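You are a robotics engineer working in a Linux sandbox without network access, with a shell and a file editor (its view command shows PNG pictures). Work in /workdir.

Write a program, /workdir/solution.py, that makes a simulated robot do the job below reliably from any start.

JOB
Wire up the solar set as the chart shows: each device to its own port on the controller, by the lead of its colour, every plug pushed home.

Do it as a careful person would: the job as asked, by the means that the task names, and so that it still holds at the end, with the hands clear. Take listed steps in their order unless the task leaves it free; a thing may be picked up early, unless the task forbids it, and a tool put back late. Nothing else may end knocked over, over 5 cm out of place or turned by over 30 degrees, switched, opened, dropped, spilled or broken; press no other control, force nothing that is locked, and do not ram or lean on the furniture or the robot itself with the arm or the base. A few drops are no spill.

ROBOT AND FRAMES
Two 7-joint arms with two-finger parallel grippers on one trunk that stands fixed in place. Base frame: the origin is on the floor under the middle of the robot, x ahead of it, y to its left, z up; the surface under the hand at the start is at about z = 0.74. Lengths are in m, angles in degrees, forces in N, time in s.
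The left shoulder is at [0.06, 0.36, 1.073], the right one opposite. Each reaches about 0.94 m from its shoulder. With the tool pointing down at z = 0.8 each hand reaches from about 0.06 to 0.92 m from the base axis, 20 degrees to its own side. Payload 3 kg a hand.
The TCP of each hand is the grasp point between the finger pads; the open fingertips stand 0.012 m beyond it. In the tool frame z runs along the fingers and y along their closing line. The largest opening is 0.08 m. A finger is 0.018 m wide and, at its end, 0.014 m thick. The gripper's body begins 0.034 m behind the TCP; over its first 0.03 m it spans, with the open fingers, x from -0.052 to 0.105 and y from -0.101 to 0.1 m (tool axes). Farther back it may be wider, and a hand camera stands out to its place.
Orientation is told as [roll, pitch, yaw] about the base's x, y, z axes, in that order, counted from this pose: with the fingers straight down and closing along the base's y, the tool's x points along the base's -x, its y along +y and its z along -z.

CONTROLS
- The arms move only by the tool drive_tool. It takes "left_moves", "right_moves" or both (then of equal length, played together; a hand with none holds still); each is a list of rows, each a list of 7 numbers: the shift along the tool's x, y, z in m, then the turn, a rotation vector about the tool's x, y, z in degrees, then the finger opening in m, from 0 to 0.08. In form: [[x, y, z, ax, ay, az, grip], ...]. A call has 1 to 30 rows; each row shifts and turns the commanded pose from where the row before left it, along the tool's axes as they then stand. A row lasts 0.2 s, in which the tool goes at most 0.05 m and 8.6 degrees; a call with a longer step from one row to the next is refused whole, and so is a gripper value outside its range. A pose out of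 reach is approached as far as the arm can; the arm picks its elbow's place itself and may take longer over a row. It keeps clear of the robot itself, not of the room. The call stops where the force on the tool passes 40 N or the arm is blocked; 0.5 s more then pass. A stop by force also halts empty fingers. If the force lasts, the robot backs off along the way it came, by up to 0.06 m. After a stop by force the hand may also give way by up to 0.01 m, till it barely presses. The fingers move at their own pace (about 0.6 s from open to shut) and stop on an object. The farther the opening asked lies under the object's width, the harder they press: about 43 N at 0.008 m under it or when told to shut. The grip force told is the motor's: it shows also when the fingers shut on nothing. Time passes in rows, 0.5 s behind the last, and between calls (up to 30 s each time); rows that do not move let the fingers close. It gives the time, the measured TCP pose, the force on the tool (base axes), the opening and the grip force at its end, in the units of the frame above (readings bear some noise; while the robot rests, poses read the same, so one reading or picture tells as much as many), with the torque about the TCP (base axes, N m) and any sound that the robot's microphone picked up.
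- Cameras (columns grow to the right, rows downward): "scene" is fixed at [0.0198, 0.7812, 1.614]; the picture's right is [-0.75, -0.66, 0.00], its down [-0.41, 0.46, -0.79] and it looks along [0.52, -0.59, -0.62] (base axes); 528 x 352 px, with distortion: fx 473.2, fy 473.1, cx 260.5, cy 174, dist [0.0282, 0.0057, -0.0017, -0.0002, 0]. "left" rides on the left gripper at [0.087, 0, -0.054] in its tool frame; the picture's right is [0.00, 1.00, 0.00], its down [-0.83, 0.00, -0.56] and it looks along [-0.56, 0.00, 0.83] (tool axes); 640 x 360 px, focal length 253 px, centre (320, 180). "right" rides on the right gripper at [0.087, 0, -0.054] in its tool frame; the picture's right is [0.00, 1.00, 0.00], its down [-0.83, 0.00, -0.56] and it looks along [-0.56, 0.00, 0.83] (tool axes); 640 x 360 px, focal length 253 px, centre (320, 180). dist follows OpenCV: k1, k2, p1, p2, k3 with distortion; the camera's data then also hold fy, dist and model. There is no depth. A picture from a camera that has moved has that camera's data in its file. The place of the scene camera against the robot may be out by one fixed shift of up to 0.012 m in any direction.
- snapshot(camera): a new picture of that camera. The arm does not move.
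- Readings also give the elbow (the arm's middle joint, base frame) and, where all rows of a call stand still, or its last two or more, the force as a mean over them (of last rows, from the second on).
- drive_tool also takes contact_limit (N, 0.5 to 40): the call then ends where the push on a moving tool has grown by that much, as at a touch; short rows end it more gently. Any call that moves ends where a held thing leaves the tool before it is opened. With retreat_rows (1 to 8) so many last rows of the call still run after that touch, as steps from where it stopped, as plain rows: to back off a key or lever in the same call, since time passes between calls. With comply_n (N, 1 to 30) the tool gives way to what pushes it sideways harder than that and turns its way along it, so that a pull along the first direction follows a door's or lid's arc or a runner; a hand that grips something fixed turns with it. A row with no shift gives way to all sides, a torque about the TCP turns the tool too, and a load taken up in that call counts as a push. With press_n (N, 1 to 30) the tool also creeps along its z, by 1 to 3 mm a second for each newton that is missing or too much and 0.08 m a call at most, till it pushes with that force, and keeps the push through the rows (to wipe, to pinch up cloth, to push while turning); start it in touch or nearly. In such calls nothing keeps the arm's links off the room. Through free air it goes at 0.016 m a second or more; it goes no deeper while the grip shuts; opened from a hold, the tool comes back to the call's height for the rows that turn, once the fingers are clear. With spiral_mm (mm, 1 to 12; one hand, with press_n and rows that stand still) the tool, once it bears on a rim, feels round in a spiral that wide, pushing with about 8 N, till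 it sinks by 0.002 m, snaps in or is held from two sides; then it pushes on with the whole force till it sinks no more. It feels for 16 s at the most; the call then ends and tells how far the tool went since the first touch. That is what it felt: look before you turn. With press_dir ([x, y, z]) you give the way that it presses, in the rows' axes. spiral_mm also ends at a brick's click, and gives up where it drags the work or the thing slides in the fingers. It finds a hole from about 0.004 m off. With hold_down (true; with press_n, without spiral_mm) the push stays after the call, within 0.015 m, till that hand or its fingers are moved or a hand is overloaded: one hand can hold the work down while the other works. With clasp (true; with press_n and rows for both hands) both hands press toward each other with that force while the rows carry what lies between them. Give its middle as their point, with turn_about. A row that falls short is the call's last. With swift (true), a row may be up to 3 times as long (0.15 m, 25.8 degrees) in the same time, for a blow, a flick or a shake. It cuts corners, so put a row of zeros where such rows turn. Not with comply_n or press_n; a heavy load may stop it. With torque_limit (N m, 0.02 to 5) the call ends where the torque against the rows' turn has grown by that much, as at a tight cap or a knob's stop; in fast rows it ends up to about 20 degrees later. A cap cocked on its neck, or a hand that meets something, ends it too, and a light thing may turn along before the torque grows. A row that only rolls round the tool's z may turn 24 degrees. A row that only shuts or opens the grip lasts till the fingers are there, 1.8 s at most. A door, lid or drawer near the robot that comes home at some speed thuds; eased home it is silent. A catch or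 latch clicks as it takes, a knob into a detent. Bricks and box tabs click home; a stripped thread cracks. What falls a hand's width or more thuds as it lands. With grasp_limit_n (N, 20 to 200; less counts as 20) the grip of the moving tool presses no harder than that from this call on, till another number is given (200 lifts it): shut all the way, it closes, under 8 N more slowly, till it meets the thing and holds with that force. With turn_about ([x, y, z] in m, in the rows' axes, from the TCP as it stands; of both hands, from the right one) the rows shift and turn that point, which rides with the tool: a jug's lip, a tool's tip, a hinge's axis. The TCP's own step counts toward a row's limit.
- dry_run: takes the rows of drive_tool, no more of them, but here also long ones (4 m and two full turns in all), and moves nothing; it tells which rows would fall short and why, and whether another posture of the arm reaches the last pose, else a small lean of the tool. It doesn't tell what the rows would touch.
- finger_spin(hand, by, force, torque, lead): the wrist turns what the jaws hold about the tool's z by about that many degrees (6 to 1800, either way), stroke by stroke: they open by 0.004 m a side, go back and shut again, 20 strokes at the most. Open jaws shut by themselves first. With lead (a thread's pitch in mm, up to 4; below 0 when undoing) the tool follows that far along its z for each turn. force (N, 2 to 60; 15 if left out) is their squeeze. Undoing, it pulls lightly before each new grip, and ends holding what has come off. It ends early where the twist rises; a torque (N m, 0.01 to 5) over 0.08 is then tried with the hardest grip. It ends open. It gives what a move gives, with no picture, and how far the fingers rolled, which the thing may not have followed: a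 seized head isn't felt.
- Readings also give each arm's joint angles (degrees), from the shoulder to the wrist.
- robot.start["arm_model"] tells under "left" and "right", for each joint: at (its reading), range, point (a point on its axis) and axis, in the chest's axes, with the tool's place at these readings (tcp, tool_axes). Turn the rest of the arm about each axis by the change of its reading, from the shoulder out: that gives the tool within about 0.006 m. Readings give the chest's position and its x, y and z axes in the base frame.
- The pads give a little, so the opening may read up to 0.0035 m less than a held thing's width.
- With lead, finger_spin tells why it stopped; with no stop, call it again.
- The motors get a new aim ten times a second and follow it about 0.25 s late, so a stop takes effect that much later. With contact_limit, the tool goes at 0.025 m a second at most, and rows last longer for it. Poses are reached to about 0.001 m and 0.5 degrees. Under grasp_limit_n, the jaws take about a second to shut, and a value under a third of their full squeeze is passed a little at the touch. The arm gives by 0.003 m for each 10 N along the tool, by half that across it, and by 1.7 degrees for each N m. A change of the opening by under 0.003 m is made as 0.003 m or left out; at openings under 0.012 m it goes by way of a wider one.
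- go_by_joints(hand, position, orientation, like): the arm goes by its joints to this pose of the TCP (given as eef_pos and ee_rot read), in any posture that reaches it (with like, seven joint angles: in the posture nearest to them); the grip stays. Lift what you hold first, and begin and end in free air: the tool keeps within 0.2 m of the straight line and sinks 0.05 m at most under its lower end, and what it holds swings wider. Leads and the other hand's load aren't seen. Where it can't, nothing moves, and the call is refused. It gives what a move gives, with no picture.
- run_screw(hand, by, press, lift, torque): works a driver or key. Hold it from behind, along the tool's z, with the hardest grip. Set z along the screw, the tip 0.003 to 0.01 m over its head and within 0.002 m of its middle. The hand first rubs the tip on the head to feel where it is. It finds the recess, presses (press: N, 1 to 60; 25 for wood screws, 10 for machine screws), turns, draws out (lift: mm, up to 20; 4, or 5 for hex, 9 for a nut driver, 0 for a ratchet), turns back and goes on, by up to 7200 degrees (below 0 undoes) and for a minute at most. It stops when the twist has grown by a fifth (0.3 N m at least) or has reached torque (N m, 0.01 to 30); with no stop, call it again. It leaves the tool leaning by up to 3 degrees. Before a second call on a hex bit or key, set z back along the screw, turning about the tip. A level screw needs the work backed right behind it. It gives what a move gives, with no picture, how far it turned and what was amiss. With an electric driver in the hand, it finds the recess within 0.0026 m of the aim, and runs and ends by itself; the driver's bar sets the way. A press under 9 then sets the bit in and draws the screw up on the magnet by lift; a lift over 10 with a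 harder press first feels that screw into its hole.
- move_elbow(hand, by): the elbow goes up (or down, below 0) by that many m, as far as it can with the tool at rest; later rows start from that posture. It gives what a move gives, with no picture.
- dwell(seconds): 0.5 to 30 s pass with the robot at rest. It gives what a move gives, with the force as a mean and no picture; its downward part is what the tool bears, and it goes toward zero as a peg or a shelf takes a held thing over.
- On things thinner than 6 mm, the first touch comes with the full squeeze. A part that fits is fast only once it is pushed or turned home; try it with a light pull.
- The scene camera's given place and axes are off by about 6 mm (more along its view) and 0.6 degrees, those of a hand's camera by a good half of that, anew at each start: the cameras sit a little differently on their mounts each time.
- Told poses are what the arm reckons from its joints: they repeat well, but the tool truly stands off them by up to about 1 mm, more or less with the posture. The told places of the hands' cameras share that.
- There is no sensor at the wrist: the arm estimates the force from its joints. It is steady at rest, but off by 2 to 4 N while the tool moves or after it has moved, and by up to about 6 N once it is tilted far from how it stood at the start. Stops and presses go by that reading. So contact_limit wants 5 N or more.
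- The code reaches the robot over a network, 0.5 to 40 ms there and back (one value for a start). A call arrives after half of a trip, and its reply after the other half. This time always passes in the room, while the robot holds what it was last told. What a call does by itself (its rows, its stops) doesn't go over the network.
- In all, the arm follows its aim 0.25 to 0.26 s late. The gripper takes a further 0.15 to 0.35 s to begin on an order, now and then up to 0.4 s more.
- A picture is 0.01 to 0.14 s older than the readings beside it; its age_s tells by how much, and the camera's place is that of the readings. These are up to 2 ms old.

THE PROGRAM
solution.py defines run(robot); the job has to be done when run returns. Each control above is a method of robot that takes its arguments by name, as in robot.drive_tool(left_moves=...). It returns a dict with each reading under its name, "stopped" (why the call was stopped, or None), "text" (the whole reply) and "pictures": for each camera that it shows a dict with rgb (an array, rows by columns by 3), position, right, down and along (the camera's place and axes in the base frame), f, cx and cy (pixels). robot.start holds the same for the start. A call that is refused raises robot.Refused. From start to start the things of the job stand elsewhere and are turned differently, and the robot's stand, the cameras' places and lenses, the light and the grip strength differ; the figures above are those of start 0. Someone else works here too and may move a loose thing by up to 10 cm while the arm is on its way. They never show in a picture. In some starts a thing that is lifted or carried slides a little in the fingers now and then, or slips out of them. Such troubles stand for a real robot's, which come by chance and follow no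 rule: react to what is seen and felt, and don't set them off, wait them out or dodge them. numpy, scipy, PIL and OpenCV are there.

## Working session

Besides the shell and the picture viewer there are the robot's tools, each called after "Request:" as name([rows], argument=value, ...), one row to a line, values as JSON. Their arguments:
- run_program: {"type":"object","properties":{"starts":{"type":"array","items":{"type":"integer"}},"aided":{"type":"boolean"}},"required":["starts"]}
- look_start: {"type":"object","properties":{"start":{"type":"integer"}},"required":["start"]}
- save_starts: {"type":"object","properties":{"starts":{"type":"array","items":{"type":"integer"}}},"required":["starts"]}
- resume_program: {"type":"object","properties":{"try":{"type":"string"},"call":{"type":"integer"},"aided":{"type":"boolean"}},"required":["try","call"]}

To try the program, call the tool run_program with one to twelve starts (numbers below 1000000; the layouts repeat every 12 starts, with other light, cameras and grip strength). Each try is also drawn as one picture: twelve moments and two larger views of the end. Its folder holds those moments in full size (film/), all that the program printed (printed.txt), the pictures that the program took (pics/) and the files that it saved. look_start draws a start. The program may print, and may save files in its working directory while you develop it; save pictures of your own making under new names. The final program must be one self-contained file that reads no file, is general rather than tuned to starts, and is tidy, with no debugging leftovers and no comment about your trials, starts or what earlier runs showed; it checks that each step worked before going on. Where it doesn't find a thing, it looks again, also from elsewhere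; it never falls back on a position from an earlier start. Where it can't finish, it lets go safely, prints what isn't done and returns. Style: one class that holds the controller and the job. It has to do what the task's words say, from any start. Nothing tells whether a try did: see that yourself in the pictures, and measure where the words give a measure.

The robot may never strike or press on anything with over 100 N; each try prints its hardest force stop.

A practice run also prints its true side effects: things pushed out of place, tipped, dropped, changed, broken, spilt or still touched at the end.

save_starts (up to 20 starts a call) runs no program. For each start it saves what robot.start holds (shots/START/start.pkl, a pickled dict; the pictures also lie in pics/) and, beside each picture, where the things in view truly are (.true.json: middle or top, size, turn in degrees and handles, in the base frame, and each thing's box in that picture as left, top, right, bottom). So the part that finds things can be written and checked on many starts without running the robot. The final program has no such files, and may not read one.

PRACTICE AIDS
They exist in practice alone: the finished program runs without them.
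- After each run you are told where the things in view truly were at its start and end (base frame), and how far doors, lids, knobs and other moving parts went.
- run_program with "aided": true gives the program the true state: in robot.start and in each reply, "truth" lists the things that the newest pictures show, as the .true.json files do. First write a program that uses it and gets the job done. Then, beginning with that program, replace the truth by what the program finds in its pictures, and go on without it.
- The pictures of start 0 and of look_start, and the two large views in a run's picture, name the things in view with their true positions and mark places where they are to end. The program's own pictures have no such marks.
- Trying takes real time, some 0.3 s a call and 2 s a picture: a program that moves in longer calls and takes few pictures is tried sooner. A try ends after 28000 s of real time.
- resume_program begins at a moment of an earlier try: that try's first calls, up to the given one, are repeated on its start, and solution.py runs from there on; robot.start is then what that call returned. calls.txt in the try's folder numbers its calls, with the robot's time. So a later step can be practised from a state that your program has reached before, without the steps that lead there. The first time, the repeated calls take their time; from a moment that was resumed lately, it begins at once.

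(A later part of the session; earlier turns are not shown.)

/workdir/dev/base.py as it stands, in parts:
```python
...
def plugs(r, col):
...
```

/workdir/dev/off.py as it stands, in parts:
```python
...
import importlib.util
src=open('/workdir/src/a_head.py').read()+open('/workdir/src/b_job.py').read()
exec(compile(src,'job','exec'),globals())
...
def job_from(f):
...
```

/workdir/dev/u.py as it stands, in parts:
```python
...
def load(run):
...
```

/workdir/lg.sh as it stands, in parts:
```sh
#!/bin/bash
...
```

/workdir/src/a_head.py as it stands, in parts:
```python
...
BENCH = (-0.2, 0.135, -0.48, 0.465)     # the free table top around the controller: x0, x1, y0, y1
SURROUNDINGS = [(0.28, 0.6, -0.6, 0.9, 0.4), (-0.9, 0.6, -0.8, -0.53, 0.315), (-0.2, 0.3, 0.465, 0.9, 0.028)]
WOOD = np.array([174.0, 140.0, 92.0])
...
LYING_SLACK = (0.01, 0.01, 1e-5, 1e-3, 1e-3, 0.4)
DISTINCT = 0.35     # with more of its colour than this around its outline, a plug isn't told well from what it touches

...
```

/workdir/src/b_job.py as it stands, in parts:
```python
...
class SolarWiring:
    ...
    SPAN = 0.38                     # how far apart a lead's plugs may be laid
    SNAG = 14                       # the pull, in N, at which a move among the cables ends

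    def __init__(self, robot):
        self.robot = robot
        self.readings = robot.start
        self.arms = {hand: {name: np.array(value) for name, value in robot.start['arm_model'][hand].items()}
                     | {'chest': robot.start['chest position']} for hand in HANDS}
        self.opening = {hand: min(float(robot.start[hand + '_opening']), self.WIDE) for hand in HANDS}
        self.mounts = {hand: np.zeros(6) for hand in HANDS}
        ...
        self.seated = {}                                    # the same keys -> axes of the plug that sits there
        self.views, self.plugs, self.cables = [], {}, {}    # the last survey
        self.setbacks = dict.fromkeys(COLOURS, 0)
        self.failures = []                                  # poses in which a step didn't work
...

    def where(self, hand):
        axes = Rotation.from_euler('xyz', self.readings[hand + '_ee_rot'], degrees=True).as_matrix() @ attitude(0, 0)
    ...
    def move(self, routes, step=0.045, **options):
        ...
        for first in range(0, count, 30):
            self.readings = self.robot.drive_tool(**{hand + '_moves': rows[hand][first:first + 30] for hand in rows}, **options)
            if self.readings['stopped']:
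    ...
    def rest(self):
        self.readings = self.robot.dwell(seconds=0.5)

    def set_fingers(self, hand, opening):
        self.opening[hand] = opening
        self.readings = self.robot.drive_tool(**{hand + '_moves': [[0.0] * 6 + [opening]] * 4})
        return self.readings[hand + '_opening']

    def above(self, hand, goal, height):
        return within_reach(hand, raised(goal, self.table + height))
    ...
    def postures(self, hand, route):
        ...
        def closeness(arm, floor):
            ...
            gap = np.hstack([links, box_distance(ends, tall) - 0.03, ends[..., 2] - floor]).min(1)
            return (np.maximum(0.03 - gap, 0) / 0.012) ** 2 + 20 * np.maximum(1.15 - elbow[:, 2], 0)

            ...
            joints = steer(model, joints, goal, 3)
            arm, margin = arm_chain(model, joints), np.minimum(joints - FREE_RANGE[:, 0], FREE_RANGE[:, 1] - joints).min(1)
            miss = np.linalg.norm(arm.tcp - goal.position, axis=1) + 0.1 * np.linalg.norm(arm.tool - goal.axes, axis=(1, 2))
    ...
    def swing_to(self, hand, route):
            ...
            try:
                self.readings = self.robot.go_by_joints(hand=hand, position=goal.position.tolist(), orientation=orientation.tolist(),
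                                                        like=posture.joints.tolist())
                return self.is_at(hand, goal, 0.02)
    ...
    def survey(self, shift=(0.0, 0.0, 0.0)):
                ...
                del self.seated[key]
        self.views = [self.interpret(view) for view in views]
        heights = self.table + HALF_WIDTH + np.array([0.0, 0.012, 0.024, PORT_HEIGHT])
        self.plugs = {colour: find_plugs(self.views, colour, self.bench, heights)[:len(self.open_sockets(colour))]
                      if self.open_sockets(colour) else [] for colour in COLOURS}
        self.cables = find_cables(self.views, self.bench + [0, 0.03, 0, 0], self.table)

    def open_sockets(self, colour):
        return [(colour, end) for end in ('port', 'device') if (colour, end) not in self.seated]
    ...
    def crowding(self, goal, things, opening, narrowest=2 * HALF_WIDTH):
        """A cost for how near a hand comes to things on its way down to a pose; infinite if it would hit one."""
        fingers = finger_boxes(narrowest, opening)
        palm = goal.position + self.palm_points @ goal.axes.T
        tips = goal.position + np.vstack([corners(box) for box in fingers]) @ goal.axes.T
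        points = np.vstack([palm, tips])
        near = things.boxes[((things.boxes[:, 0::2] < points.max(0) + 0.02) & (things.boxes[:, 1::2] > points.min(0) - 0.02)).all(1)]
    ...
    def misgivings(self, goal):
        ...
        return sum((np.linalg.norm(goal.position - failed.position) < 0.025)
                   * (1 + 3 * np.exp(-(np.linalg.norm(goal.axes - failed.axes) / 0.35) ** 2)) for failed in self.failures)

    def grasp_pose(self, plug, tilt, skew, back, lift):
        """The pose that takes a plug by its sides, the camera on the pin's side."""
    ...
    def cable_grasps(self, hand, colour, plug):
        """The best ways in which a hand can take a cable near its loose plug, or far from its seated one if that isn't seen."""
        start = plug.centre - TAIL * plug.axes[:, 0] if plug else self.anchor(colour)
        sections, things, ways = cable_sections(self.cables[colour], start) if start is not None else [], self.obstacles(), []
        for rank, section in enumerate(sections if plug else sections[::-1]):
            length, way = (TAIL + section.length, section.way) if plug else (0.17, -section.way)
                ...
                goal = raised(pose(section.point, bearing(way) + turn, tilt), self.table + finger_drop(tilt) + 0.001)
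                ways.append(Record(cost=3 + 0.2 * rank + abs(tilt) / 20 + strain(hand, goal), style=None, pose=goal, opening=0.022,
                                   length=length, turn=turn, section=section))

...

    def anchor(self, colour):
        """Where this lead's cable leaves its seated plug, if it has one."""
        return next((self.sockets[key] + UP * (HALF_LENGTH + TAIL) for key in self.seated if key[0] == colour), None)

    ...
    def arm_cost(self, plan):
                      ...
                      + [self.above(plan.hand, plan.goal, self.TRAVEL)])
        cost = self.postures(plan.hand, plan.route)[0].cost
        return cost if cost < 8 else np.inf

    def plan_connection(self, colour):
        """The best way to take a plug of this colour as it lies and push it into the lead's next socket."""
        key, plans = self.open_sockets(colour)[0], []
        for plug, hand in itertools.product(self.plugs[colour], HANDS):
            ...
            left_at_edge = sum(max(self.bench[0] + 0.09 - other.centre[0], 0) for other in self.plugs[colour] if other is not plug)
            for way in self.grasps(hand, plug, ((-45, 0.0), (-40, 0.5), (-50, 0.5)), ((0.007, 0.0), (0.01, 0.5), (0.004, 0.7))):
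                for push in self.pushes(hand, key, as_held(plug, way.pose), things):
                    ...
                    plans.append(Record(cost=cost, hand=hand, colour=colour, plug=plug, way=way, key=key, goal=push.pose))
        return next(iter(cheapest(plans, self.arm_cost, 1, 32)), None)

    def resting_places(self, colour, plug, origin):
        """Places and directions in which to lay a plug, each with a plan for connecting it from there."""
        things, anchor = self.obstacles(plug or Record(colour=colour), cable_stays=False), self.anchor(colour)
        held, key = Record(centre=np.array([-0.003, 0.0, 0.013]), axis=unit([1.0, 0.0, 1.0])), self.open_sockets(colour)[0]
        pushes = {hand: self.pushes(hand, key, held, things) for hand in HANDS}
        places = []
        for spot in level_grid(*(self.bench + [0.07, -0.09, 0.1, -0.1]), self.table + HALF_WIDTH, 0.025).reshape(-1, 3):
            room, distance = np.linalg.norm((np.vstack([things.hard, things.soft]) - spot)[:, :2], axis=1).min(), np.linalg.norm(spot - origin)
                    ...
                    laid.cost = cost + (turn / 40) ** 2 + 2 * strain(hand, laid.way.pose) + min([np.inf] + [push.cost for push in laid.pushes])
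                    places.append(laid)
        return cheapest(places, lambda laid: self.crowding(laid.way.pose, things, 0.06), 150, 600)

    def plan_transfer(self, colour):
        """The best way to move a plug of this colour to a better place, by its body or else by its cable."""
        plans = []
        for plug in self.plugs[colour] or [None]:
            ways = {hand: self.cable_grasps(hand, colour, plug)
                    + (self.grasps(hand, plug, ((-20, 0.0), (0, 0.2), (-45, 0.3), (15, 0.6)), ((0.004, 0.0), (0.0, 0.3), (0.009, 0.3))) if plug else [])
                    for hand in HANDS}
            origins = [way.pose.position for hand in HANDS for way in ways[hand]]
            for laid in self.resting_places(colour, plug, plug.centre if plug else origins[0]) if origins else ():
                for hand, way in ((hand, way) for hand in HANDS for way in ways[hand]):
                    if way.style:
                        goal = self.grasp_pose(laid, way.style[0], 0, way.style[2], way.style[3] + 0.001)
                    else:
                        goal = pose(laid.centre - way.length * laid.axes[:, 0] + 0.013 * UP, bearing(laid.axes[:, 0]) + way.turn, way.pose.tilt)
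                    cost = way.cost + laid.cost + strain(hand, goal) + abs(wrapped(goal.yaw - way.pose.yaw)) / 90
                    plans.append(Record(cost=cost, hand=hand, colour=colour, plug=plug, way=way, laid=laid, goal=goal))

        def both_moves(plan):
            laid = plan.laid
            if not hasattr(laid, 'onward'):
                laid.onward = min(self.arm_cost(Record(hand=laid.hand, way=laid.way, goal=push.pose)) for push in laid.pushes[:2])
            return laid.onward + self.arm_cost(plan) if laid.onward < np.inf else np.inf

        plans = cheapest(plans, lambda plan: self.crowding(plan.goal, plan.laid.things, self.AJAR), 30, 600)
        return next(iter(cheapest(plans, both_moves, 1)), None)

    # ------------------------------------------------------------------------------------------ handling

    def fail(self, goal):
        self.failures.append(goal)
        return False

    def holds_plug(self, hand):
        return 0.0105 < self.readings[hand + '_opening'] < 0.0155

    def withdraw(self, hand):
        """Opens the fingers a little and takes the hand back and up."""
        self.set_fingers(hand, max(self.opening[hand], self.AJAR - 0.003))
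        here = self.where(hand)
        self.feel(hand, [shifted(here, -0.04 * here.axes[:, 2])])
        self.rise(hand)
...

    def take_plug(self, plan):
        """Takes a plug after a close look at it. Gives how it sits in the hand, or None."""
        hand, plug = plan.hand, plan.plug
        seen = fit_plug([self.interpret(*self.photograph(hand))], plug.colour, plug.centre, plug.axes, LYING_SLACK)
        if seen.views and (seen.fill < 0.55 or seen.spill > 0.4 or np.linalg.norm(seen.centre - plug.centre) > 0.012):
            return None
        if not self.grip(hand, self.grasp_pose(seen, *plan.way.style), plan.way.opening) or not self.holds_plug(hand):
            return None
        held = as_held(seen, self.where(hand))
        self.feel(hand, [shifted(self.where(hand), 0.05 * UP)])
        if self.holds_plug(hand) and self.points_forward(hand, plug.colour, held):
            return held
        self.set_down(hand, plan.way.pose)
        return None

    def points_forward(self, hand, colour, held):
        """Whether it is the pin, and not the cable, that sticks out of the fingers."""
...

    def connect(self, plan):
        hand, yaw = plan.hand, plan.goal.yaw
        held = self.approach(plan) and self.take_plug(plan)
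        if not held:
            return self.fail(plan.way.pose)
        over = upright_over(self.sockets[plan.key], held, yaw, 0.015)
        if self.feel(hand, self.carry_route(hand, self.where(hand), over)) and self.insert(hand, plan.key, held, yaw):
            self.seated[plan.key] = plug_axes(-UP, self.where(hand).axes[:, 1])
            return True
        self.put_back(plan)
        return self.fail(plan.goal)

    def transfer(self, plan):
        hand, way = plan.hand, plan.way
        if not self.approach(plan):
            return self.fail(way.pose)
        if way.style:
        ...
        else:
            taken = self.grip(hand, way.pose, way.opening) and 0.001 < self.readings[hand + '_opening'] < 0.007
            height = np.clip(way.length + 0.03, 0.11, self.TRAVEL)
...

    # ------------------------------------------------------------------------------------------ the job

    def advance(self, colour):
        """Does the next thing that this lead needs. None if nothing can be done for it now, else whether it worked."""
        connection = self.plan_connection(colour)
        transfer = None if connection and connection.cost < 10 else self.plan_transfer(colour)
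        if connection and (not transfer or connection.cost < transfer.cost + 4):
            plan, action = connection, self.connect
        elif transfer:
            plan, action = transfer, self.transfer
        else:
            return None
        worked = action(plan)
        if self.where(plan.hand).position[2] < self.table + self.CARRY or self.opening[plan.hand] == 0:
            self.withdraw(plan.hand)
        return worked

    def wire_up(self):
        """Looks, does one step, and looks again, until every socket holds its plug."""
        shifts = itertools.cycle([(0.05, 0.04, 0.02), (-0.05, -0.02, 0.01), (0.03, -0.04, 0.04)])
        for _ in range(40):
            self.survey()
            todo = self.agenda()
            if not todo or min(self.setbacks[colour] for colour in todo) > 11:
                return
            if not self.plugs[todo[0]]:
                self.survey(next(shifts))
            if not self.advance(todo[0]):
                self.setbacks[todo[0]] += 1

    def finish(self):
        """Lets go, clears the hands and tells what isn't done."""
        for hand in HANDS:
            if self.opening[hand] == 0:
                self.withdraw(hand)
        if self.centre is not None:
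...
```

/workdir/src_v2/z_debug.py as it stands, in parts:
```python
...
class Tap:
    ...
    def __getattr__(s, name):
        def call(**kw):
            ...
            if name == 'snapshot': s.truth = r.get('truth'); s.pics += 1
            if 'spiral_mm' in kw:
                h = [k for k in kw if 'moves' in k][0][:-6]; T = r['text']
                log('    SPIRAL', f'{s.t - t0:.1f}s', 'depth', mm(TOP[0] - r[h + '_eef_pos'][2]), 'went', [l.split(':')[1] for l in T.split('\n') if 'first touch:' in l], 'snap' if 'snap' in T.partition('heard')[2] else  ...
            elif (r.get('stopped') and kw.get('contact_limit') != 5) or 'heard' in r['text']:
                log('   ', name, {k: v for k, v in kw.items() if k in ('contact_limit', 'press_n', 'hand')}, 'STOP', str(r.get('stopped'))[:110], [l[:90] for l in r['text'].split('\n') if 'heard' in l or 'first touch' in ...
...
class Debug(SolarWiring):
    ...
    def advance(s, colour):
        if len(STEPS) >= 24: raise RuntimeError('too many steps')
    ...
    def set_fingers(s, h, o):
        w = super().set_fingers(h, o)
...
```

```bash
cd /workdir && cat > dev/ed.py <<'E'
def sub(path, pairs):
    s=open(path).read()
    for a,b in pairs:
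        assert s.count(a)==1,(s.count(a),a)
        s=s.replace(a,b)
    open(path,'w').write(s)
def method(path, name, new, indent='    '):
    "replace a whole def"
    import re
    s=open(path).read()
    m=re.search(rf'^{indent}def {name}\(.*?(?=^{indent}def |^{indent}# ----|^def |^class |^# ----|\Z)',s,re.S|re.M)
    assert m,name
    tail=m.group(0)[len(m.group(0).rstrip('\n')):]
    open(path,'w').write(s[:m.start()]+new.strip('\n')+tail+s[m.end():])
E
python3 - <<'E'
import sys;sys.path.insert(0,'/workdir/dev')
from ed import *
B='/workdir/src/b_job.py';A='/workdir/src/a_head.py'
sub(A,[("DISTINCT = 0.35","USUAL_HOLD = Record(centre=np.array([-0.003, 0.0, 0.013]), axis=np.array([1.0, 0.0, 1.0]) / np.sqrt(2))     # in the tool frame\nDISTINCT = 0.35")])
sub(B,[
("""        self.views, self.plugs, self.cables = [], {}, {}    # the last survey
""","""        self.latched = 0                                    # plugs heard to click in, less those heard to pop out
        self.views, self.plugs, self.cables = [], {}, {}    # the last survey
"""),
("""    def where(self, hand):""","""    def command(self, control, **arguments):
        \"\"\"Runs one of the robot's controls, keeps its readings and listens. True if a plug clicked in.\"\"\"
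        self.readings = control(**arguments)
        heard = self.readings['text'].partition('heard')[2]
        self.latched += heard.count('snap') - heard.count('pop')
        return 'snap' in heard

    def where(self, hand):"""),
("self.readings = self.robot.drive_tool(**{hand + '_moves': rows[hand][first:first + 30] for hand in rows}, **options)",
 "self.command(self.robot.drive_tool, **{hand + '_moves': rows[hand][first:first + 30] for hand in rows}, **options)"),
("        self.readings = self.robot.dwell(seconds=0.5)\n","""        self.command(self.robot.dwell, seconds=0.5)

    def press(self, hand, force, rock=0.0, **options):
        \"\"\"Presses straight down with the shut hand, which may rock by some degrees. True if a plug clicked in.\"\"\"
        rows = [[0.0, 0.0, 0.0, 0.0, rock / 4, 0.0, 0.0]] * 4 + [[0.0] * 7] * 4
        down = -UP @ self.where(hand).axes
        return self.command(self.robot.drive_tool, **{hand + '_moves': rows}, press_n=force, press_dir=down.tolist(), **options)
"""),
("self.readings = self.robot.drive_tool(**{hand + '_moves': [[0.0] * 6 + [opening]] * 4})","self.command(self.robot.drive_tool, **{hand + '_moves': [[0.0] * 6 + [opening]] * 4})"),
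("""                self.readings = self.robot.go_by_joints(hand=hand, position=goal.position.tolist(), orientation=orientation.tolist(),
                                                        like=posture.joints.tolist())""",
"""                self.command(self.robot.go_by_joints, hand=hand, position=goal.position.tolist(), orientation=orientation.tolist(),
                             like=posture.joints.tolist())"""),
("arm, margin = arm_chain(model, joints), np.minimum(joints - FREE_RANGE[:, 0], FREE_RANGE[:, 1] - joints).min(1)","arm, margin = arm_chain(model, joints), joint_margin(joints)"),
("return (np.maximum(0.03 - gap, 0) / 0.012) ** 2 + 20 * np.maximum(1.15 - elbow[:, 2], 0)","return (np.maximum(0.03 - gap, 0) / 0.012) ** 2 + 1000 * np.maximum(-gap, 0) + 20 * np.maximum(1.15 - elbow[:, 2], 0)"),
("""        fingers = finger_boxes(narrowest, opening)
        palm = goal.position + self.palm_points @ goal.axes.T
        tips = goal.position + np.vstack([corners(box) for box in fingers]) @ goal.axes.T
""","""        fingers = finger_boxes(narrowest, opening)
        palm, tips = (goal.position + points @ goal.axes.T for points in hand_outline(narrowest, opening))
"""),
("(1 + 3 * np.exp(","(1 + 6 * np.exp("),
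("""        self.views = [self.interpret(view) for view in views]
        heights = self.table + HALF_WIDTH + np.array([0.0, 0.012, 0.024, PORT_HEIGHT])
        self.plugs = {colour: find_plugs(self.views, colour, self.bench, heights)[:len(self.open_sockets(colour))]
                      if self.open_sockets(colour) else [] for colour in COLOURS}
""","""        self.views = [self.interpret(view) for view in views]
        heights = self.table + HALF_WIDTH + np.array([0.0, 0.012, 0.024, PORT_HEIGHT])
        for colour in COLOURS:
            loose = len(self.open_sockets(colour))
            found = find_plugs(self.views, colour, self.bench, heights)[:loose] if loose else []
            self.plugs[colour] = max(found, self.plugs[colour][:loose], key=len) if any(shift) else found
"""),
("""        self.opening[hand] = opening
        self.move({hand: [shifted(grasp, 0.03 * UP)]})
        self.rest()
        if not (self.feel(hand, [grasp], 8, 0.004) or self.is_at(hand, grasp, 0.003)):
""","""        self.set_fingers(hand, opening)
        if not (self.feel(hand, [grasp], 8, 0.004) or self.is_at(hand, grasp, 0.003)):
"""),
("0.001 < self.readings[hand + '_opening'] < 0.007","0.001 < self.readings[hand + '_opening'] < 0.0038"),
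("shifts = itertools.cycle([(0.05, 0.04, 0.02), (-0.05, -0.02, 0.01), (0.03, -0.04, 0.04)])","shifts = itertools.cycle([(0.11, 0.02, 0.02), (-0.05, -0.02, 0.01), (0.04, -0.04, 0.04)])"),
])
method(B,'grasp_pose','''
    def grasp_pose(self, plug, tilt, turn, back, lift):
        """The pose that takes a plug by its sides. Without a turn, the camera is on the pin's side."""
        axis = plug.axes[:, 0]
        tilt += np.degrees(np.arcsin(-axis[2])) * np.sign(heading(turn)[0])
        position = plug.centre - back * axis + UP * (finger_drop(tilt) - HALF_WIDTH + lift)
        position[2] = max(position[2], self.table + finger_drop(tilt) + lift)
        return pose(position, bearing(-axis) + turn, tilt)
''')
method(B,'grasps','''
    def grasps(self, hand, plug, stances, backs):
        """The best way to take a plug in each stance (tilt, turn, cost), so far back from its middle (back, cost)."""
        things, best = self.obstacles(plug), []
        for tilt, turn, stance_cost in stances if plug.spill < DISTINCT else ():
            ways = []
            for (back, back_cost), skew, lift in itertools.product(backs, (0, 15, -15, 28, -28), (0.003, 0.0055)):
                style = (tilt, turn + skew, back, lift)
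                goal = self.grasp_pose(plug, *style)
                cost = stance_cost + back_cost + (skew / 18) ** 2 + (lift - 0.003) * 300 + strain(hand, goal)
                ways += [Record(cost=cost + (self.AJAR - opening) * 100, style=style, turn=turn, pose=goal, opening=opening + 0.0004 * abs(skew))
                         for opening in (self.AJAR, 0.023)]
            best += cheapest(ways, lambda way: self.crowding(way.pose, things, way.opening), 1)
        return best
''')
sub(B,[
("""far from its seated one if that isn't seen.\"\"\"
        start = plug.centre - TAIL * plug.axes[:, 0] if plug else self.anchor(colour)
        sections, things, ways = cable_sections(self.cables[colour], start) if start is not None else [], self.obstacles(), []
""","""else far from the controller.\"\"\"
        start = plug.centre - TAIL * plug.axes[:, 0] * (plug.spill < DISTINCT) if plug else self.anchor(colour, self.centre)
        sections, things, ways = cable_sections(self.cables[colour], start), self.obstacles(), []
"""),
("near its loose plug, or else far from the controller.","near a loose plug, or else far from where it is fixed."),
("ways.append(Record(cost=3 + 0.2 * rank + abs(tilt) / 20 + strain(hand, goal), style=None, pose=goal, opening=0.022,\n                                   length=length, turn=turn, section=section))",
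 "cost = (3 if plug else 7) + 0.2 * rank + abs(tilt) / 20 + strain(hand, goal)\n                ways.append(Record(cost=cost, style=None, turn=turn, pose=goal, opening=0.022, length=length, section=section))"),
("    def anchor(self, colour):","    def anchor(self, colour, otherwise):"),
("for key in self.seated if key[0] == colour), None)","for key in self.seated if key[0] == colour), otherwise)"),
("""        cost = self.postures(plan.hand, plan.route)[0].cost
        return cost if cost < 8 else np.inf
""","""        cost = self.postures(plan.hand, plan.route)[0].cost
        return cost if cost < 8 + min(self.setbacks[plan.colour], 4) else np.inf

    def reaches(self, hand, goal):
        return self.postures(hand, [self.above(hand, goal, self.TRAVEL), goal])[0].cost < 12
"""),
("self.grasps(hand, plug, ((-45, 0.0), (-40, 0.5), (-50, 0.5)), ((0.007, 0.0), (0.01, 0.5), (0.004, 0.7))):","self.grasps(hand, plug, *self.TO_CONNECT):"),
("cheapest(plans, self.arm_cost, 1, 32)","cheapest(plans, self.arm_cost, 1)"),
("""    SNAG = 14                       # the pull, in N, at which a move among the cables ends
""","""    SNAG = 14                       # the pull, in N, at which a move among the cables ends
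    PUSH, LEAN = 28, 8              # N: to push a plug home, and to stay in touch with it

    # Ways to take a plug: the hand's stances (tilt, turn, cost), and how far behind the plug's middle (back, cost).
    TO_CONNECT = (((-45, 0, 0.0), (-40, 0, 0.5), (-50, 0, 0.5)), ((0.007, 0.0), (0.01, 0.5), (0.004, 0.7)))
    TO_MOVE = (((-20, 0, 0.0), (0, 0, 0.2), (-45, 0, 0.3), (15, 0, 0.6), (-20, 180, 0.8), (0, 180, 0.8), (-45, 180, 1.0)),
               ((0.004, 0.0), (0.0, 0.3), (0.009, 0.3), (-0.006, 0.8), (-0.011, 1.6)))
"""),
("""        things, anchor = self.obstacles(plug or Record(colour=colour), cable_stays=False), self.anchor(colour)
        held, key = Record(centre=np.array([-0.003, 0.0, 0.013]), axis=unit([1.0, 0.0, 1.0])), self.open_sockets(colour)[0]
        pushes = {hand: self.pushes(hand, key, held, things) for hand in HANDS}
        places = []
""","""        things, key = self.obstacles(plug or Record(colour=colour), cable_stays=False), self.open_sockets(colour)[0]
        anchor = self.anchor(colour, None if plug else self.centre)
        pushes = {hand: [push for push in self.pushes(hand, key, USUAL_HOLD, things) if self.reaches(hand, push.pose)] for hand in HANDS}
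        places = {hand: [] for hand in HANDS}
"""),
("""                    places.append(laid)
        return cheapest(places, lambda laid: self.crowding(laid.way.pose, things, 0.06), 150, 600)
""","""                    places[hand].append(laid)
        return [laid for hand in HANDS for laid in cheapest(places[hand], lambda each: self.crowding(each.way.pose, things, 0.06), 100, 400)]
"""),
])
method(B,'plan_transfer','''
    def plan_transfer(self, colour):
        """The best way to move a plug of this colour to a better place, by its body or else by its cable."""
        plans = {hands: [] for hands in itertools.product(HANDS, HANDS)}
        for plug in self.plugs[colour] + [None]:
            ways = [(hand, way) for hand in HANDS
                    for way in self.cable_grasps(hand, colour, plug) + (self.grasps(hand, plug, *self.TO_MOVE) if plug else [])
                    if self.reaches(hand, way.pose)]
            for laid in self.resting_places(colour, plug, plug.centre if plug else ways[0][1].pose.position) if ways else ():
                for hand, way in ways:
                    if way.style:
                        goal = self.grasp_pose(laid, way.style[0], way.turn, way.style[2], way.style[3] + 0.001)
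                    else:
                        goal = pose(laid.centre - way.length * laid.axes[:, 0] + 0.013 * UP, bearing(laid.axes[:, 0]) + way.turn, way.pose.tilt)
                    cost = way.cost + laid.cost + strain(hand, goal) + abs(wrapped(goal.yaw - way.pose.yaw)) / 90
                    plans[hand, laid.hand].append(Record(cost=cost, hand=hand, colour=colour, plug=plug, way=way, laid=laid, goal=goal))

        def both_moves(plan):
            laid = plan.laid
            if not hasattr(laid, 'onward'):
                laid.onward = min(self.arm_cost(Record(hand=laid.hand, colour=colour, way=laid.way, goal=push.pose)) for push in laid.pushes[:2])
            return laid.onward + self.arm_cost(plan) if laid.onward < np.inf else np.inf

        roomy = [cheapest(group, lambda plan: self.crowding(plan.goal, plan.laid.things, self.AJAR), 20, 400) for group in plans.values()]
        return next(iter(cheapest(sum(roomy, []), both_moves, 1)), None)

    def plan_drag(self, colour):
        """The best way to slide a plug of this colour out into the open, with the shut fingers on its back."""
        plans = []
        for plug, angle in itertools.product(self.plugs[colour], range(0, 360, 30)):
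            things = self.obstacles(plug)
            track = plug.centre + np.outer([0.02, 0.035, 0.05, 0.07], heading(angle))
            room = np.minimum(box_distance(track, things.boxes), cdist(track, things.hard).min(1))
            if room.min() < 0.012 or track[-1, 0] < self.bench[0] + 0.06:
                continue
            for hand, yaw, ahead in itertools.product(HANDS, range(-180, 180, 30), (0.0, 0.006)):
                start = pose(plug.centre + ahead * heading(angle) + UP * (HALF_WIDTH + finger_drop(0)), yaw, 0)
                goal = shifted(start, track[-1] - plug.centre)
                cost = 40 * np.maximum(0.06 - room, 0).mean() + 100 * ahead + (yaw / 120) ** 2 + strain(hand, start) + strain(hand, goal)
                plans.append(Record(cost=cost, hand=hand, colour=colour, plug=plug, way=Record(pose=start, opening=0.0), goal=goal, things=things))

        def crowding(plan):
            return max(self.crowding(each, plan.things, 0.0, 0.0) for each in course(plan.hand, [plan.goal, plan.way.pose], 0.04, 8) + [plan.goal])

        return next(iter(cheapest(cheapest(plans, crowding, 16), self.arm_cost, 1)), None)
''')
method(B,'take_plug','''
    def take_plug(self, plan):
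        """Takes a plug after a close look at it, and lifts it. Gives how it sits in the hand, or None."""
        hand, plug = plan.hand, plan.plug
        seen = fit_plug([self.interpret(*self.photograph(hand))], plug.colour, plug.centre, plug.axes, LYING_SLACK)
        if seen.views and (seen.fill < 0.55 or seen.spill > DISTINCT + 0.05 or np.linalg.norm(seen.centre - plug.centre) > 0.012):
            return None
        if not self.grip(hand, self.grasp_pose(seen, *plan.way.style), plan.way.opening) or not self.holds_plug(hand):
            return None
        held = as_held(seen, self.where(hand))
        self.feel(hand, [shifted(self.where(hand), 0.05 * UP)])
        if self.holds_plug(hand):
            return held
        self.set_down(hand, plan.way.pose)
        return None
''')
method(B,'insert','''
    def push_home(self, hand, tip, top):
        """Feels the pin into the hole and presses. A pin that sticks half way is rocked. True if the plug clicked in."""
        clicked = self.press(hand, self.PUSH, spiral_mm=5)
        if not clicked and top - self.where(hand).position[2] > 0.0025:
            for rock in (0, 4, 4, -4, -4, -4, -4, 4, 4):
                clicked = self.press(hand, self.PUSH, rock, turn_about=tip.tolist())
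                if clicked or self.readings['stopped']:
                    break
            self.press(hand, self.LEAN)
        return clicked

    def insert(self, hand, key, held, yaw):
        """Pushes the held plug into the socket under it until it clicks and its shoulder is down. True if it is home."""
        over, ahead, tip = upright_over(self.sockets[key], held, yaw), heading(yaw), held.centre + PIN_TIP * held.axis
        nudges, jams = [0.0 * ahead, 0.004 * ahead, -0.008 * ahead], 0
        while jams < 2:
            top = self.clear_socket(hand, over, 1 + 0.5 * jams)
            self.feel(hand, [shifted(over, UP * (top + 0.002 - over.position[2]))], 10)
            if not self.holds_plug(hand):
                break
            latched = self.latched
            clicked, here = self.push_home(hand, tip, top), self.where(hand)
            shift = here.position + here.axes @ tip - over.position - over.axes @ tip
            depth = top - over.position[2] - shift[2]
            if clicked and self.latched > latched and (depth > PIN_TIP - HALF_LENGTH - 0.0013 or jams):
                return True
            self.feel(hand, [raised(here, top + 0.012)], 38, 0.003)
            if self.latched > latched:
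                return True
            if depth > 0.0025:
                over, jams = shifted(over, shift * [1, 1, 0]), jams + 1
            elif nudges:
                over = shifted(over, nudges.pop(0))
            else:
                break
        return False
''')
method(B,'connect','''
    def connect(self, plan):
        hand, yaw = plan.hand, plan.goal.yaw
        held = self.approach(plan) and self.take_plug(plan)
        if not held:
            return self.fail(plan.way.pose)
        if not self.points_forward(hand, plan.colour, held):
            self.set_down(hand, plan.way.pose)
            return self.fail(plan.way.pose)
        over = upright_over(self.sockets[plan.key], held, yaw, 0.015)
        if self.feel(hand, self.carry_route(hand, self.where(hand), over)) and self.insert(hand, plan.key, held, yaw):
            self.seated[plan.key] = plug_axes(-UP, self.where(hand).axes[:, 1])
            return True
        self.put_back(plan)
        return self.fail(plan.goal)
''')
sub(B,[("""    # ------------------------------------------------------------------------------------------ the job
""","""    def drag(self, plan):
        hand, start = plan.hand, plan.way.pose
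        if self.approach(plan):
            self.set_fingers(hand, 0.0)
            self.feel(hand, [shifted(start, 0.008 * UP)], 8)
            self.rest()
            self.feel(hand, [shifted(start, -0.008 * UP)], 5, 0.001)
            if self.is_at(hand, start, 0.0065):
                self.move({hand: [shifted(self.where(hand), plan.goal.position - start.position)]}, 0.004, press_n=5)
            self.feel(hand, [shifted(self.where(hand), 0.03 * UP)])
        return self.is_at(hand, shifted(plan.goal, 0.03 * UP), 0.03) or self.fail(start)

    def reseat(self, key):
        \"\"\"Takes hold of a plug that stands in its socket and presses it home again.\"\"\"
        seat = self.seated.pop(key)
        things, plans = self.obstacles(Record(colour=key[0]), cable_stays=False), []
        self.seated[key] = seat
        for hand, turn in itertools.product(HANDS, range(0, 360, 90)):
            goal = upright_over(self.sockets[key], USUAL_HOLD, bearing(seat[:, 1]) + turn, HALF_LENGTH - PIN_TIP + 0.003)
            plans.append(Record(cost=strain(hand, goal) + self.crowding(goal, things, 0.026), hand=hand, colour=key[0],
                                way=Record(pose=goal, opening=0.026), goal=goal))
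        for plan in cheapest(plans, self.arm_cost, 1):
            if self.approach(plan) and self.grip(plan.hand, plan.goal, plan.way.opening):
                if self.holds_plug(plan.hand):
                    self.press(plan.hand, self.PUSH)
                    self.press(plan.hand, self.LEAN)
                elif self.readings[plan.hand + '_opening'] < 0.006:
                    del self.seated[key]
            self.withdraw(plan.hand)

    # ------------------------------------------------------------------------------------------ the job
""")])
method(B,'advance','''
    def advance(self, colour):
        """Does the next thing that this lead needs, the most direct one unless that is awkward. True if it worked."""
        best = Record(cost=np.inf)
        for planner, action, detour in ((self.plan_connection, self.connect, 0), (self.plan_transfer, self.transfer, 4),
                                        (self.plan_drag, self.drag, 12)):
            plan = planner(colour) if best.cost > detour + 6 else None
            if plan and plan.cost + detour < best.cost:
                best = Record(cost=plan.cost + detour, plan=plan, action=action)
        if best.cost == np.inf:
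            return False
        worked, hand = best.action(best.plan), best.plan.hand
        if self.where(hand).position[2] < self.table + self.CARRY or self.opening[hand] == 0:
            self.withdraw(hand)
        return worked

    def mend(self, suspect):
        """After a plug was heard to pop and still stands in its socket, presses one after another until it clicks."""
        for key in sorted(self.seated, key=lambda each: each[0] != suspect):
            if self.latched < len(self.seated):
                self.reseat(key)
        self.latched = len(self.seated)
''')
method(B,'wire_up','''
    def wire_up(self):
        """Looks, does one step, and looks again, until every socket holds its plug."""
        shifts, colour = itertools.cycle([(0.11, 0.02, 0.02), (-0.05, -0.02, 0.01), (0.04, -0.04, 0.04)]), None
        for _ in range(45):
            self.survey()
            if self.latched < len(self.seated):
                self.mend(colour)
                continue
            self.latched, todo = len(self.seated), self.agenda()
            if not todo or min(self.setbacks[each] for each in todo) > 11:
                return
            colour = todo[0]
            if not self.plugs[colour]:
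                self.survey(next(shifts))
            if not self.advance(colour):
                self.setbacks[colour] += 1
''')
E
grep -rh "heard" runs/01[2-6]*/printed.txt runs/00[2-8]*/printed.txt runs/00*/log.txt 2>/dev/null | sed 's/.*heard/heard/' | cut -c1-150 | sort | uniq -c | sort -rn | head -20; grep -i -h heard runs/011_start0/calls.txt | head -3
```

```text
     68 heard: snap']
     16 heard: pop']
      5 heard: thud']
      1 heard: thud, thud, thud, thud']
      1 heard: thud, thud']
      1 heard: snap
      1 heard': 'snap', 'stopped in row 5 (left hand)': 'it sank and bears again, or is held from two sides; the commanded pose is now the measured one'}
```

```bash
cd /workdir && python3 - <<'E'
import sys;sys.path.insert(0,'/workdir/dev')
from ed import *
B='/workdir/src/b_job.py';Z='/workdir/src/z_debug.py'
sub(B,[("heard = self.readings['text'].partition('heard')[2]\n","heard = self.readings['text'].partition('heard')[2].partition('\\n')[0]\n"),
("if not (self.feel(hand, [grasp], 8, 0.004) or","if not (self.feel(hand, [shifted(grasp, 0.03 * UP), grasp], 8, 0.004) or")])
sub(Z,[("if 'spiral_mm' in kw:","if kw.get('press_n', 0) > 6:"),
("log('    SPIRAL', ","log('    SPIRAL' if 'spiral_mm' in kw else f'    PRESS {kw[\"press_n\"]} rock {kw[h + \"_moves\"][0][4] * 4}', "),
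("'snap' if 'snap' in T.partition('heard')[2] else ''","T.partition('heard')[2].partition('\\n')[0]"),
("str(r.get('stopped')).partition('):')[2][:50], T.split('\\n')[-1][:120] if not r.get('stopped') else '')","str(r.get('stopped')).partition('):')[2][:50])"),
("if len(STEPS) >= 24:","if len(STEPS) >= 30:"),
("""    def set_fingers(s, h, o):""","""    def drag(s, p):
        KIND[:] = ['d']; log('DRAG', p.colour, p.hand, s.rel(p.plug.centre), 'from', s.rel(p.way.pose.position), round(p.goal.yaw), 'to', s.rel(p.goal.position), f'cost {p.cost:.1f}'); return super().drag(p)
    def reseat(s, key):
        log('RESEAT', key, s.latched, len(s.seated)); TOP[:] = TOP or [0, None]; STEPS.append('reseat'); super().reseat(key); log('   after', s.latched, len(s.seated))
    def set_fingers(s, h, o):"""),
])
E
./mk.sh; cd dev; cat > p5.py <<'E'
from off import *
from multiprocessing import Pool
def desc(j,p,kind):
    if not p: return kind+' none'
    s=f'{kind} {p.hand} {p.plug and rel(j,p.plug.centre)} cost {p.cost:.1f} '
    if kind=='connect': return s+f'{p.way.style} y{p.way.pose.yaw:.0f}>{p.goal.yaw:.0f}'
    if kind=='transfer': return s+f'{p.way.style or (rel(j,p.way.pose.position),round(p.way.length,3))} -> {rel(j,p.laid.centre)}@{bearing(p.laid.axes[:,0]):.0f} {p.laid.hand} g{p.way.cost:.1f}'
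    return s+f'{rel(j,p.way.pose.position)} y{p.goal.yaw:.0f} -> {rel(j,p.goal.position)}'
def one(a):
    r,k,c=a.split(':');j,d=job_from(sorted(glob.glob(f'/workdir/runs/{r}/k{int(k):04d}*survey*'))[0]);V=j.views;j.overview=lambda *a:V;j.survey()
    c=[x for x in COLOURS if x[0]==c][0];out=[a]
    for kind,f in (('connect',j.plan_connection),('transfer',j.plan_transfer),('drag',j.plan_drag)):
        t=time.time();p=f(c);out.append(f'   {desc(j,p,kind)} ({time.time()-t:.1f}s)')
    return '\n'.join(out)
if __name__=='__main__':
    with Pool(2) as p: print('\n'.join(p.map(one,sys.argv[1:],1)))
E
export OMP_NUM_THREADS=1 OPENBLAS_NUM_THREADS=1; python3 p5.py 011_start6:481:y 011_start9:574:r 011_start10:414:r 011_start10:483:r 011_start1:623:w 011_start8:376:g
```

```text
1395 solution.py
011_start6:481:y
   connect right [-55, -155, 7] cost 6.7 (-45, 0, 0.007, 0.003) y-82>0 (1.1s)
   transfer right [-55, -155, 7] cost 6.3 (-20, 0, 0.004, 0.003) -> [-55, -205, 7]@98 right g0.3 (8.2s)
   drag right [-55, -155, 7] cost 1.3 [-55, -155, 26] y0 -> [-20, -216, 26] (1.5s)
011_start9:574:r
   connect none (0.1s)
   transfer left [-32, 139, 7] cost 8.8 (15, -15, -0.006, 0.003) -> [-80, 345, 7]@107 left g5.4 (8.8s)
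   drag left [-32, 139, 7] cost 2.4 [-29, 144, 26] y-90 -> [6, 205, 26] (1.3s)
011_start10:414:r
   connect none (0.0s)
   transfer left [-9, 168, 7] cost 10.9 ([-55, 289, 13], np.float64(0.163)) -> [-30, 220, 7]@-111 left g7.3 (5.0s)
   drag left [-9, 168, 7] cost 8.0 [-9, 174, 26] y60 -> [-9, 244, 26] (1.6s)
011_start10:483:r
   connect none (0.0s)
   transfer left None cost 11.0 ([-106, 411, 13], 0.17) -> [-80, 270, 7]@82 left g7.4 (6.2s)
   drag left [-9, 175, 7] cost 3.5 [-6, 180, 26] y30 -> [29, 241, 26] (1.4s)
011_start1:623:w
   connect none (0.4s)
   transfer right [54, -183, 7] cost 14.0 ([-81, -172, 13], np.float64(0.141)) -> [-55, -305, 7]@-77 right g6.7 (6.0s)
   drag right [54, -183, 7] cost 8.3 [57, -178, 26] y0 -> [92, -117, 26] (2.0s)
011_start8:376:g
   connect none (0.0s)
   transfer right None cost 19.9 ([51, 43, 115], 0.17) -> [-80, 245, 7]@79 right g12.5 (4.2s)
   drag none (0.0s)
```

```bash
cd /workdir && python3 - <<'E'
import sys;sys.path.insert(0,'/workdir/dev')
from ed import *
B='/workdir/src/b_job.py'
sub(B,[("for spot in level_grid(*(self.bench + [0.07, -0.09, 0.1, -0.1]), self.table","for spot in level_grid(*(self.bench + CLEARING), self.table"),
("""            if room.min() < 0.012 or track[-1, 0] < self.bench[0] + 0.06:
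                continue
            for hand, yaw, ahead in itertools.product(HANDS, range(-180, 180, 30), (0.0, 0.006)):
""","""            astray = max(box_distance(track[-1], np.r_[self.bench + CLEARING, 0.0, 9.0][None]), 0.0)
            for hand, yaw, ahead in itertools.product(HANDS, range(-180, 180, 30), (0.0, 0.006)) if room.min() > 0.012 else ():
"""),
("cost = 40 * np.maximum(0.06 - room, 0).mean() + 100 * ahead + (yaw / 120) ** 2 + strain(hand, start) + strain(hand, goal)",
 "cost = 40 * np.maximum(0.06 - room, 0).mean() + 100 * (astray + ahead) + (yaw / 120) ** 2 + strain(hand, start) + strain(hand, goal)")])
sub('/workdir/src/a_head.py',[("SURROUNDINGS = ","CLEARING = (0.07, -0.09, 0.1, -0.1)     # how far inside of that a plug is laid\nSURROUNDINGS = ")])
E
cd dev; python3 p5.py 011_start9:574:r 011_start1:623:w | grep drag; cd ..; for r in 012_start6 013_start5 014_start6 015_start4 016_start3; do echo $r; head -3 runs/$r/calls.txt | cut -c1-200; tail -3 runs/$r/calls.txt | cut -c1-150; cat runs/$r/printed.txt | cut -c1-200| head -5; done; ./lg.sh 011_start3 236 275
```

```text
   drag left [-32, 139, 7] cost 2.4 [-29, 144, 26] y-90 -> [6, 205, 26] (1.3s)
   drag right [54, -183, 7] cost 10.8 [54, -183, 26] y-30 -> [19, -244, 26] (3.6s)
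012_start6
1 1.9 s go_by_joints
2 4.1 s go_by_joints
3 7.2 s go_by_joints
74 128.6 s snapshot
75 129.7 s drive_tool
76 132.5 s go_by_joints
0.64 45 True [-0.1  0.6 -1.1] 0.2 [ 78.  41. -55. 130. -16. -14.  59.] None
0.62 45 True [ 0.  -0.2  0.4] 0.2 [ 83.  40. -58. 133. -14. -15.  59.] None
0.6 45 True [-0.3 -0.7  0.3] -0.4 [ 87.  39. -60. 137. -14. -16.  59.] None
0.6 48 True [ 0.2  0.4 -0.4] 0.3 [ 90.  44. -62. 137. -10. -19.  60.] None
0.6 51 True [0.2 0.1 0.4] -0.2 [ 92.  47. -63. 138.  -8. -21.  61.] None
013_start5
1 3.5 s go_by_joints
2 5.6 s go_by_joints
3 7.6 s go_by_joints
124 241.9 s snapshot
125 244.1 s drive_tool
126 244.1 s snapshot
a [ 0.8159 -0.1212  0.801 ] -62.2 45.5 [0.0, -1.4, 9.2] [0.82, -0.13, 0.789] tilt 1 yaw -63.0 False None
b [ 0.8161 -0.1208  0.7963] -62.4 45.8 [-9.5, -6.3, 28.1] [0.82, -0.13, 0.784] tilt 1 yaw -63.0 True None
014_start6
1 3.6 s go_by_joints
2 5.7 s go_by_joints
3 7.6 s go_by_joints
126 243.1 s snapshot
127 245.8 s drive_tool
128 245.8 s snapshot
a [ 0.7649 -0.1394  0.7893] 59.8 51.1 [1.3, 0.7, 1.4] [0.769, -0.132, 0.786] tilt 6 yaw 59.0 False stopped in row 8 (right hand): it sank and bears again, or is held from two sides; the commanded pose
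b [ 0.7649 -0.1394  0.7892] 60.1 51.5 [-8.7, -1.0, 27.3] [0.769, -0.132, 0.786] tilt 6 yaw 59.0 False None
c [ 0.7654 -0.1388  0.7869] 60.0 53.0 [0.6, 0.2, 2.5] [0.769, -0.131, 0.785] tilt 5 yaw 60.0 True stopped in row 11 (right hand): the force on the tool passed its limit at 40 N (the readings are from 
015_start4
1 3.9 s go_by_joints
2 5.5 s go_by_joints
3 8.4 s go_by_joints
189 422.0 s snapshot
190 424.1 s drive_tool
191 424.2 s snapshot
a [ 0.6188 -0.122   0.8046] 30.5 47.4 [0.9, -0.2, -0.7] [0.627, -0.117, 0.796] tilt 5 yaw -149.0 False stopped in row 8 (left hand): it sank and bears again, or is held from two sides; the commanded p
b [ 0.618  -0.1224  0.8008] 30.9 48.1 [-10.0, 10.0, 28.3] [0.626, -0.117, 0.793] tilt 4 yaw -149.0 True None
016_start3
1 3.5 s go_by_joints
2 5.2 s go_by_joints
3 7.5 s go_by_joints
267 603.0 s snapshot
268 606.7 s drive_tool
269 606.8 s snapshot
a [ 0.8095 -0.2194  0.8123] 40.9 52.6 [4.4, 1.7, 3.3] [0.818, -0.212, 0.801] tilt 6 yaw 41.0 False stopped in row 8 (right hand): it sank and bears again, or is held from two sides; the commanded pose
b [ 0.8093 -0.2196  0.8121] 41.1 53.4 [-3.7, 1.1, 27.8] [0.818, -0.212, 0.801] tilt 7 yaw 41.0 False None
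c [ 0.8122 -0.2172  0.808 ] 41.3 54.0 [-2.8, 2.4, 27.8] [0.82, -0.21, 0.798] tilt 0 yaw 41.0 True None
[241 535s] SURVEY r[-52,172,7]@-108 r[-9,165,7]@-97 y[-116,-130,7]@94 y[-160,-133,7]@95 b[79,193,7]@-90 b[35,193,7]@-96 g[50,-356,7]@-100
[241 535s] CONNECT ('green','device') right [50,-356,7] style (-40,-15,0.01,0.0055) 0.036 gcost 9.7 cost 11.3 yaw 65->40
[254 565s] held True [9.8,0.0,13.7] true [11.4,-0.3,11.4] fill 1.00
[262 594s] touches [3.1,3.0] 15s
[264 601s] SPIRAL 5.5s depth 7.0 went [' [-0.0022,-0.0006,-0.0061]']  F [4.4,1.7,3.3] rot [-0.1,-3.0,0.6] 
[272 620s] touches [3.4,3.5] 17s
[274 629s] SPIRAL 8.3s depth 6.1 went [' [-0.0016,-0.0012,-0.004]']  F [4.5,3.0,3.1] rot [-1.4,-3.5,1.7] 
```

```bash
cd /workdir && ./lg.sh 011_start6 98 126; sed -n '119,125p' runs/011_start6/calls.txt; ls runs/011_start6/k01*; cat > src/x_resume.py <<'E'

def restore(robot, f):
    global TAP
    TAP = Tap(robot); d = pickle.load(open(f, 'rb')); st = pickle.load(open('/workdir/shots/0/start.pkl', 'rb'))
    TAP.start = {**robot.start, 'arm_model': st['arm_model'], 'chest position': st['chest position']}; TAP.last = robot.start
    j = SolarWiring(TAP); j.__dict__.update({k: v for k, v in d['state'].items() if k not in ('palm_points', 'arms')}); j.latched = len(j.seated)
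    return j, d
E
cat src/a_head.py src/b_job.py src/z_debug.py src/x_resume.py > solution.py; cat >> solution.py <<'E'
def run(robot):
    j, d = restore(robot, sorted(__import__('glob').glob('/workdir/runs/011_start6/k01*held.pkl'))[0]); h, held = d['hand'], d['held']
    try:
        top = j.where(h).position[2] - 0.002; TOP[:] = [top, None]
        ok = j.push_home(h, held.centre + PIN_TIP * held.axis, top); log('pushed', ok, j.latched, j.where(h).tilt)
        j.seated['white', 'device'] = plug_axes(-UP, j.where(h).axes[:, 1])
        for k in range(12):
            j.move({h: [shifted(j.where(h), 0.002 * UP)]}); log('pull', j.where(h).position, j.readings[h + '_wrist_force'], j.latched)
            if j.latched < len(j.seated): break
        j.withdraw(h); j.survey(); log(j.latched, list(j.seated), [t['centre'] for t in TAP.truth if 'white plug' == t['name']])
        j.mend('white'); j.survey(); log(j.latched, list(j.seated), [t['centre'] for t in TAP.truth if 'white plug' == t['name']])
        p = j.plan_drag('green'); log(j.drag(p)); j.withdraw(p.hand); j.survey()
    except Exception: log(traceback.format_exc())
    print(open('log.txt').read())
E
```

```text
[100 168s] SURVEY r[-129,52,7]@-55 r[-93,77,7]@-55 y[-118,-84,7]@127 y[-154,-110,7]@127 b[17,219,7]@-95 b[61,214,7]@-96 w[-45,-202,7]@-160 g[-119,170,7]@-61 g[-80,192,7]@-61
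[100 168s] CONNECT ('white','device') right [-45,-202,7] style (-40,28,0.007,0.003) 0.034 gcost 4.4 cost 9.1 yaw 48->60
[113 195s] held True [6.4,0.0,10.3] true [2.6,-0.1,8.8] fill 1.00
[121 230s] touches [-1.7,-1.8] 16s
[123 241s] SPIRAL 10.1s depth 7.5 went [' [0.0002,-0.0004,-0.0041]']  F [1.3,0.7,1.4] rot [1.2,-1.9,-1.2] 
119 226.7 s drive_tool
120 227.7 s dwell
121 229.7 s drive_tool
122 230.7 s drive_tool
123 240.8 s drive_tool
124 243.0 s drive_tool
125 244.1 s drive_tool
runs/011_start6/k0100_survey.pkl
runs/011_start6/k0113_held.pkl
runs/011_start6/k0146_survey.pkl
runs/011_start6/k0159_held.pkl
runs/011_start6/k0182_survey.pkl
runs/011_start6/k0195_held.pkl
```

Request:
resume_program(try="011_start6", call=122, aided=true)

```text
start 6: the program ran to its end; ended at 394 s after 73 calls; force stops 0; side effects: none; picture: runs/017_start6/film.png
truly, at the start (base frame, m): red lead middle [0.428, 0.055, 0.737]; red plug middle [0.496, -0.078, 0.747], turned -107.0 degrees; red plug middle [0.532, -0.052, 0.747], turned -148.0 degrees; yellow lead middle [0.552, -0.359, 0.743]; yellow plug middle [0.472, -0.24, 0.747], turned 133.0 degrees; yellow plug middle [0.507, -0.213, 0.747], turned 118.0 degrees; blue lead middle [0.679, 0.235, 0.743]; blue plug middle [0.642, 0.089, 0.747], turned 71.0 degrees; blue plug middle [0.686, 0.084, 0.747], turned 60.0 degrees; white lead middle [0.633, -0.501, 0.743]; white plug middle [0.606, -0.353, 0.747], turned 91.0 degrees; white plug middle [0.65, -0.352, 0.747], turned 92.0 degrees; green lead middle [0.453, 0.18, 0.742]; green plug middle [0.506, 0.04, 0.747], turned -166.0 degrees; green plug middle [0.544, 0.062, 0.747], turned -164.0 degrees; lingonberry tartlet middle [0.625, 0.38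, 0.752], turned -43.0 degrees
truly, at the end (base frame, m): red lead middle [0.428, 0.055, 0.737]; red plug middle [0.496, -0.078, 0.747], turned -107.0 degrees; red plug middle [0.532, -0.052, 0.747], turned -148.0 degrees; yellow lead middle [0.552, -0.359, 0.743]; yellow plug middle [0.472, -0.24, 0.747], turned 133.0 degrees; yellow plug middle [0.507, -0.213, 0.747], turned 95.0 degrees; blue lead middle [0.679, 0.235, 0.743]; blue plug middle [0.642, 0.089, 0.747], turned 71.0 degrees; blue plug middle [0.686, 0.084, 0.747], turned 60.0 degrees; white lead middle [0.726, -0.183, 0.797]; white plug middle [0.617, -0.122, 0.794], turned 8.0 degrees; white plug middle [0.626, -0.173, 0.793], turned -41.0 degrees; green lead middle [0.456, 0.191, 0.742]; green plug middle [0.506, 0.04, 0.747], turned -170.0 degrees; green plug middle [0.577, 0.103, 0.747], turned -147.0 degrees; lingonberry tartlet middle [0.625, 0.38, 0.752], turned -43.0 degrees
[1 240s]     SPIRAL 240.3s depth 8.4 went [' [0.0005, 0.0007, -0.0054]'] : snap F [0.2, 0.2, 3.9] rot [-0.5, 0.5, 0.9]  it sank and bears again, or is held from two side
[1 240s] pushed True 2 48.701081756507406
[2 241s] pull [ 0.7652 -0.1384  0.7878] [1.2, -0.1, -0.5] 2
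[3 242s] pull [ 0.7655 -0.1385  0.7878] [0.7, -1.5, -7.8] 2
[4 243s] pull [ 0.7651 -0.1385  0.7899] [-1.4, -2.3, -12.0] 2
[5 244s]     drive_tool {} STOP None ['heard: pop']
[5 244s] pull [ 0.7651 -0.1388  0.7964] [-0.9, 0.8, -0.5] 1
[18 267s] SURVEY r[-129, 52, 7]@-54 r[-93, 77, 7]@-55 y[-119, -83, 7]@126 y[-154, -110, 7]@127 b[17, 219, 7]@-95 b[61, 214, 7]@-96 g[-119, 170, 7]@-61 g[-80, 191, 7]@-60 missing []
[18 267s] 1 [('white', 'port'), ('white', 'device')] [[0.626, -0.152, 0.798], [0.625, -0.174, 0.792]]
[18 267s] RESEAT ('white', 'port') 1 2
[25 287s]    shut 0.013 42.9
[26 289s]     PRESS 28 rock 0.0 2.1s depth -5.6 went []  F [-1.4, 6.5, 27.8] rot [0.3, -0.5, -0.2] 
[27 291s]     PRESS 8 rock 0.0 2.1s depth -5.7 went []  F [-0.2, 3.1, 8.4] rot [-0.2, 0.4, 0.1] 
[30 303s]    after 1 2
[30 303s] RESEAT ('white', 'device') 1 2
[37 321s]    shut 0.0 33.0
[40 332s]    after 1 1
[50 343s] SURVEY r[-129, 52, 7]@-54 r[-93, 77, 7]@-55 y[-154, -110, 7]@127 y[-119, -84, 7]@126 b[17, 219, 7]@-96 b[61, 214, 7]@-96 g[-119, 170, 7]@-61 g[-80, 191, 7]@-60 missing ['white']
[50 343s] 1 [('white', 'port')] [[0.617, -0.122, 0.794], [0.626, -0.173, 0.793]]
[50 343s] DRAG green left [-80, 191, 7] from [-80, 191, 26] 0 to [-45, 252, 26] cost 0.2
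[55 362s]    shut 0.0 30.7
[60 373s] True
[73 393s] SURVEY r[-129, 52, 7]@-54 r[-93, 77, 7]@-54 y[-118, -84, 7]@126 y[-154, -110, 7]@127 b[61, 214, 7]@-96 b[17, 219, 7]@-96 g[-119, 170, 7]@-61 g[-48, 232, 7]@-56 missing ['white']
```

```bash
cd /workdir && ./mk.sh
```

```text
1395 solution.py
```

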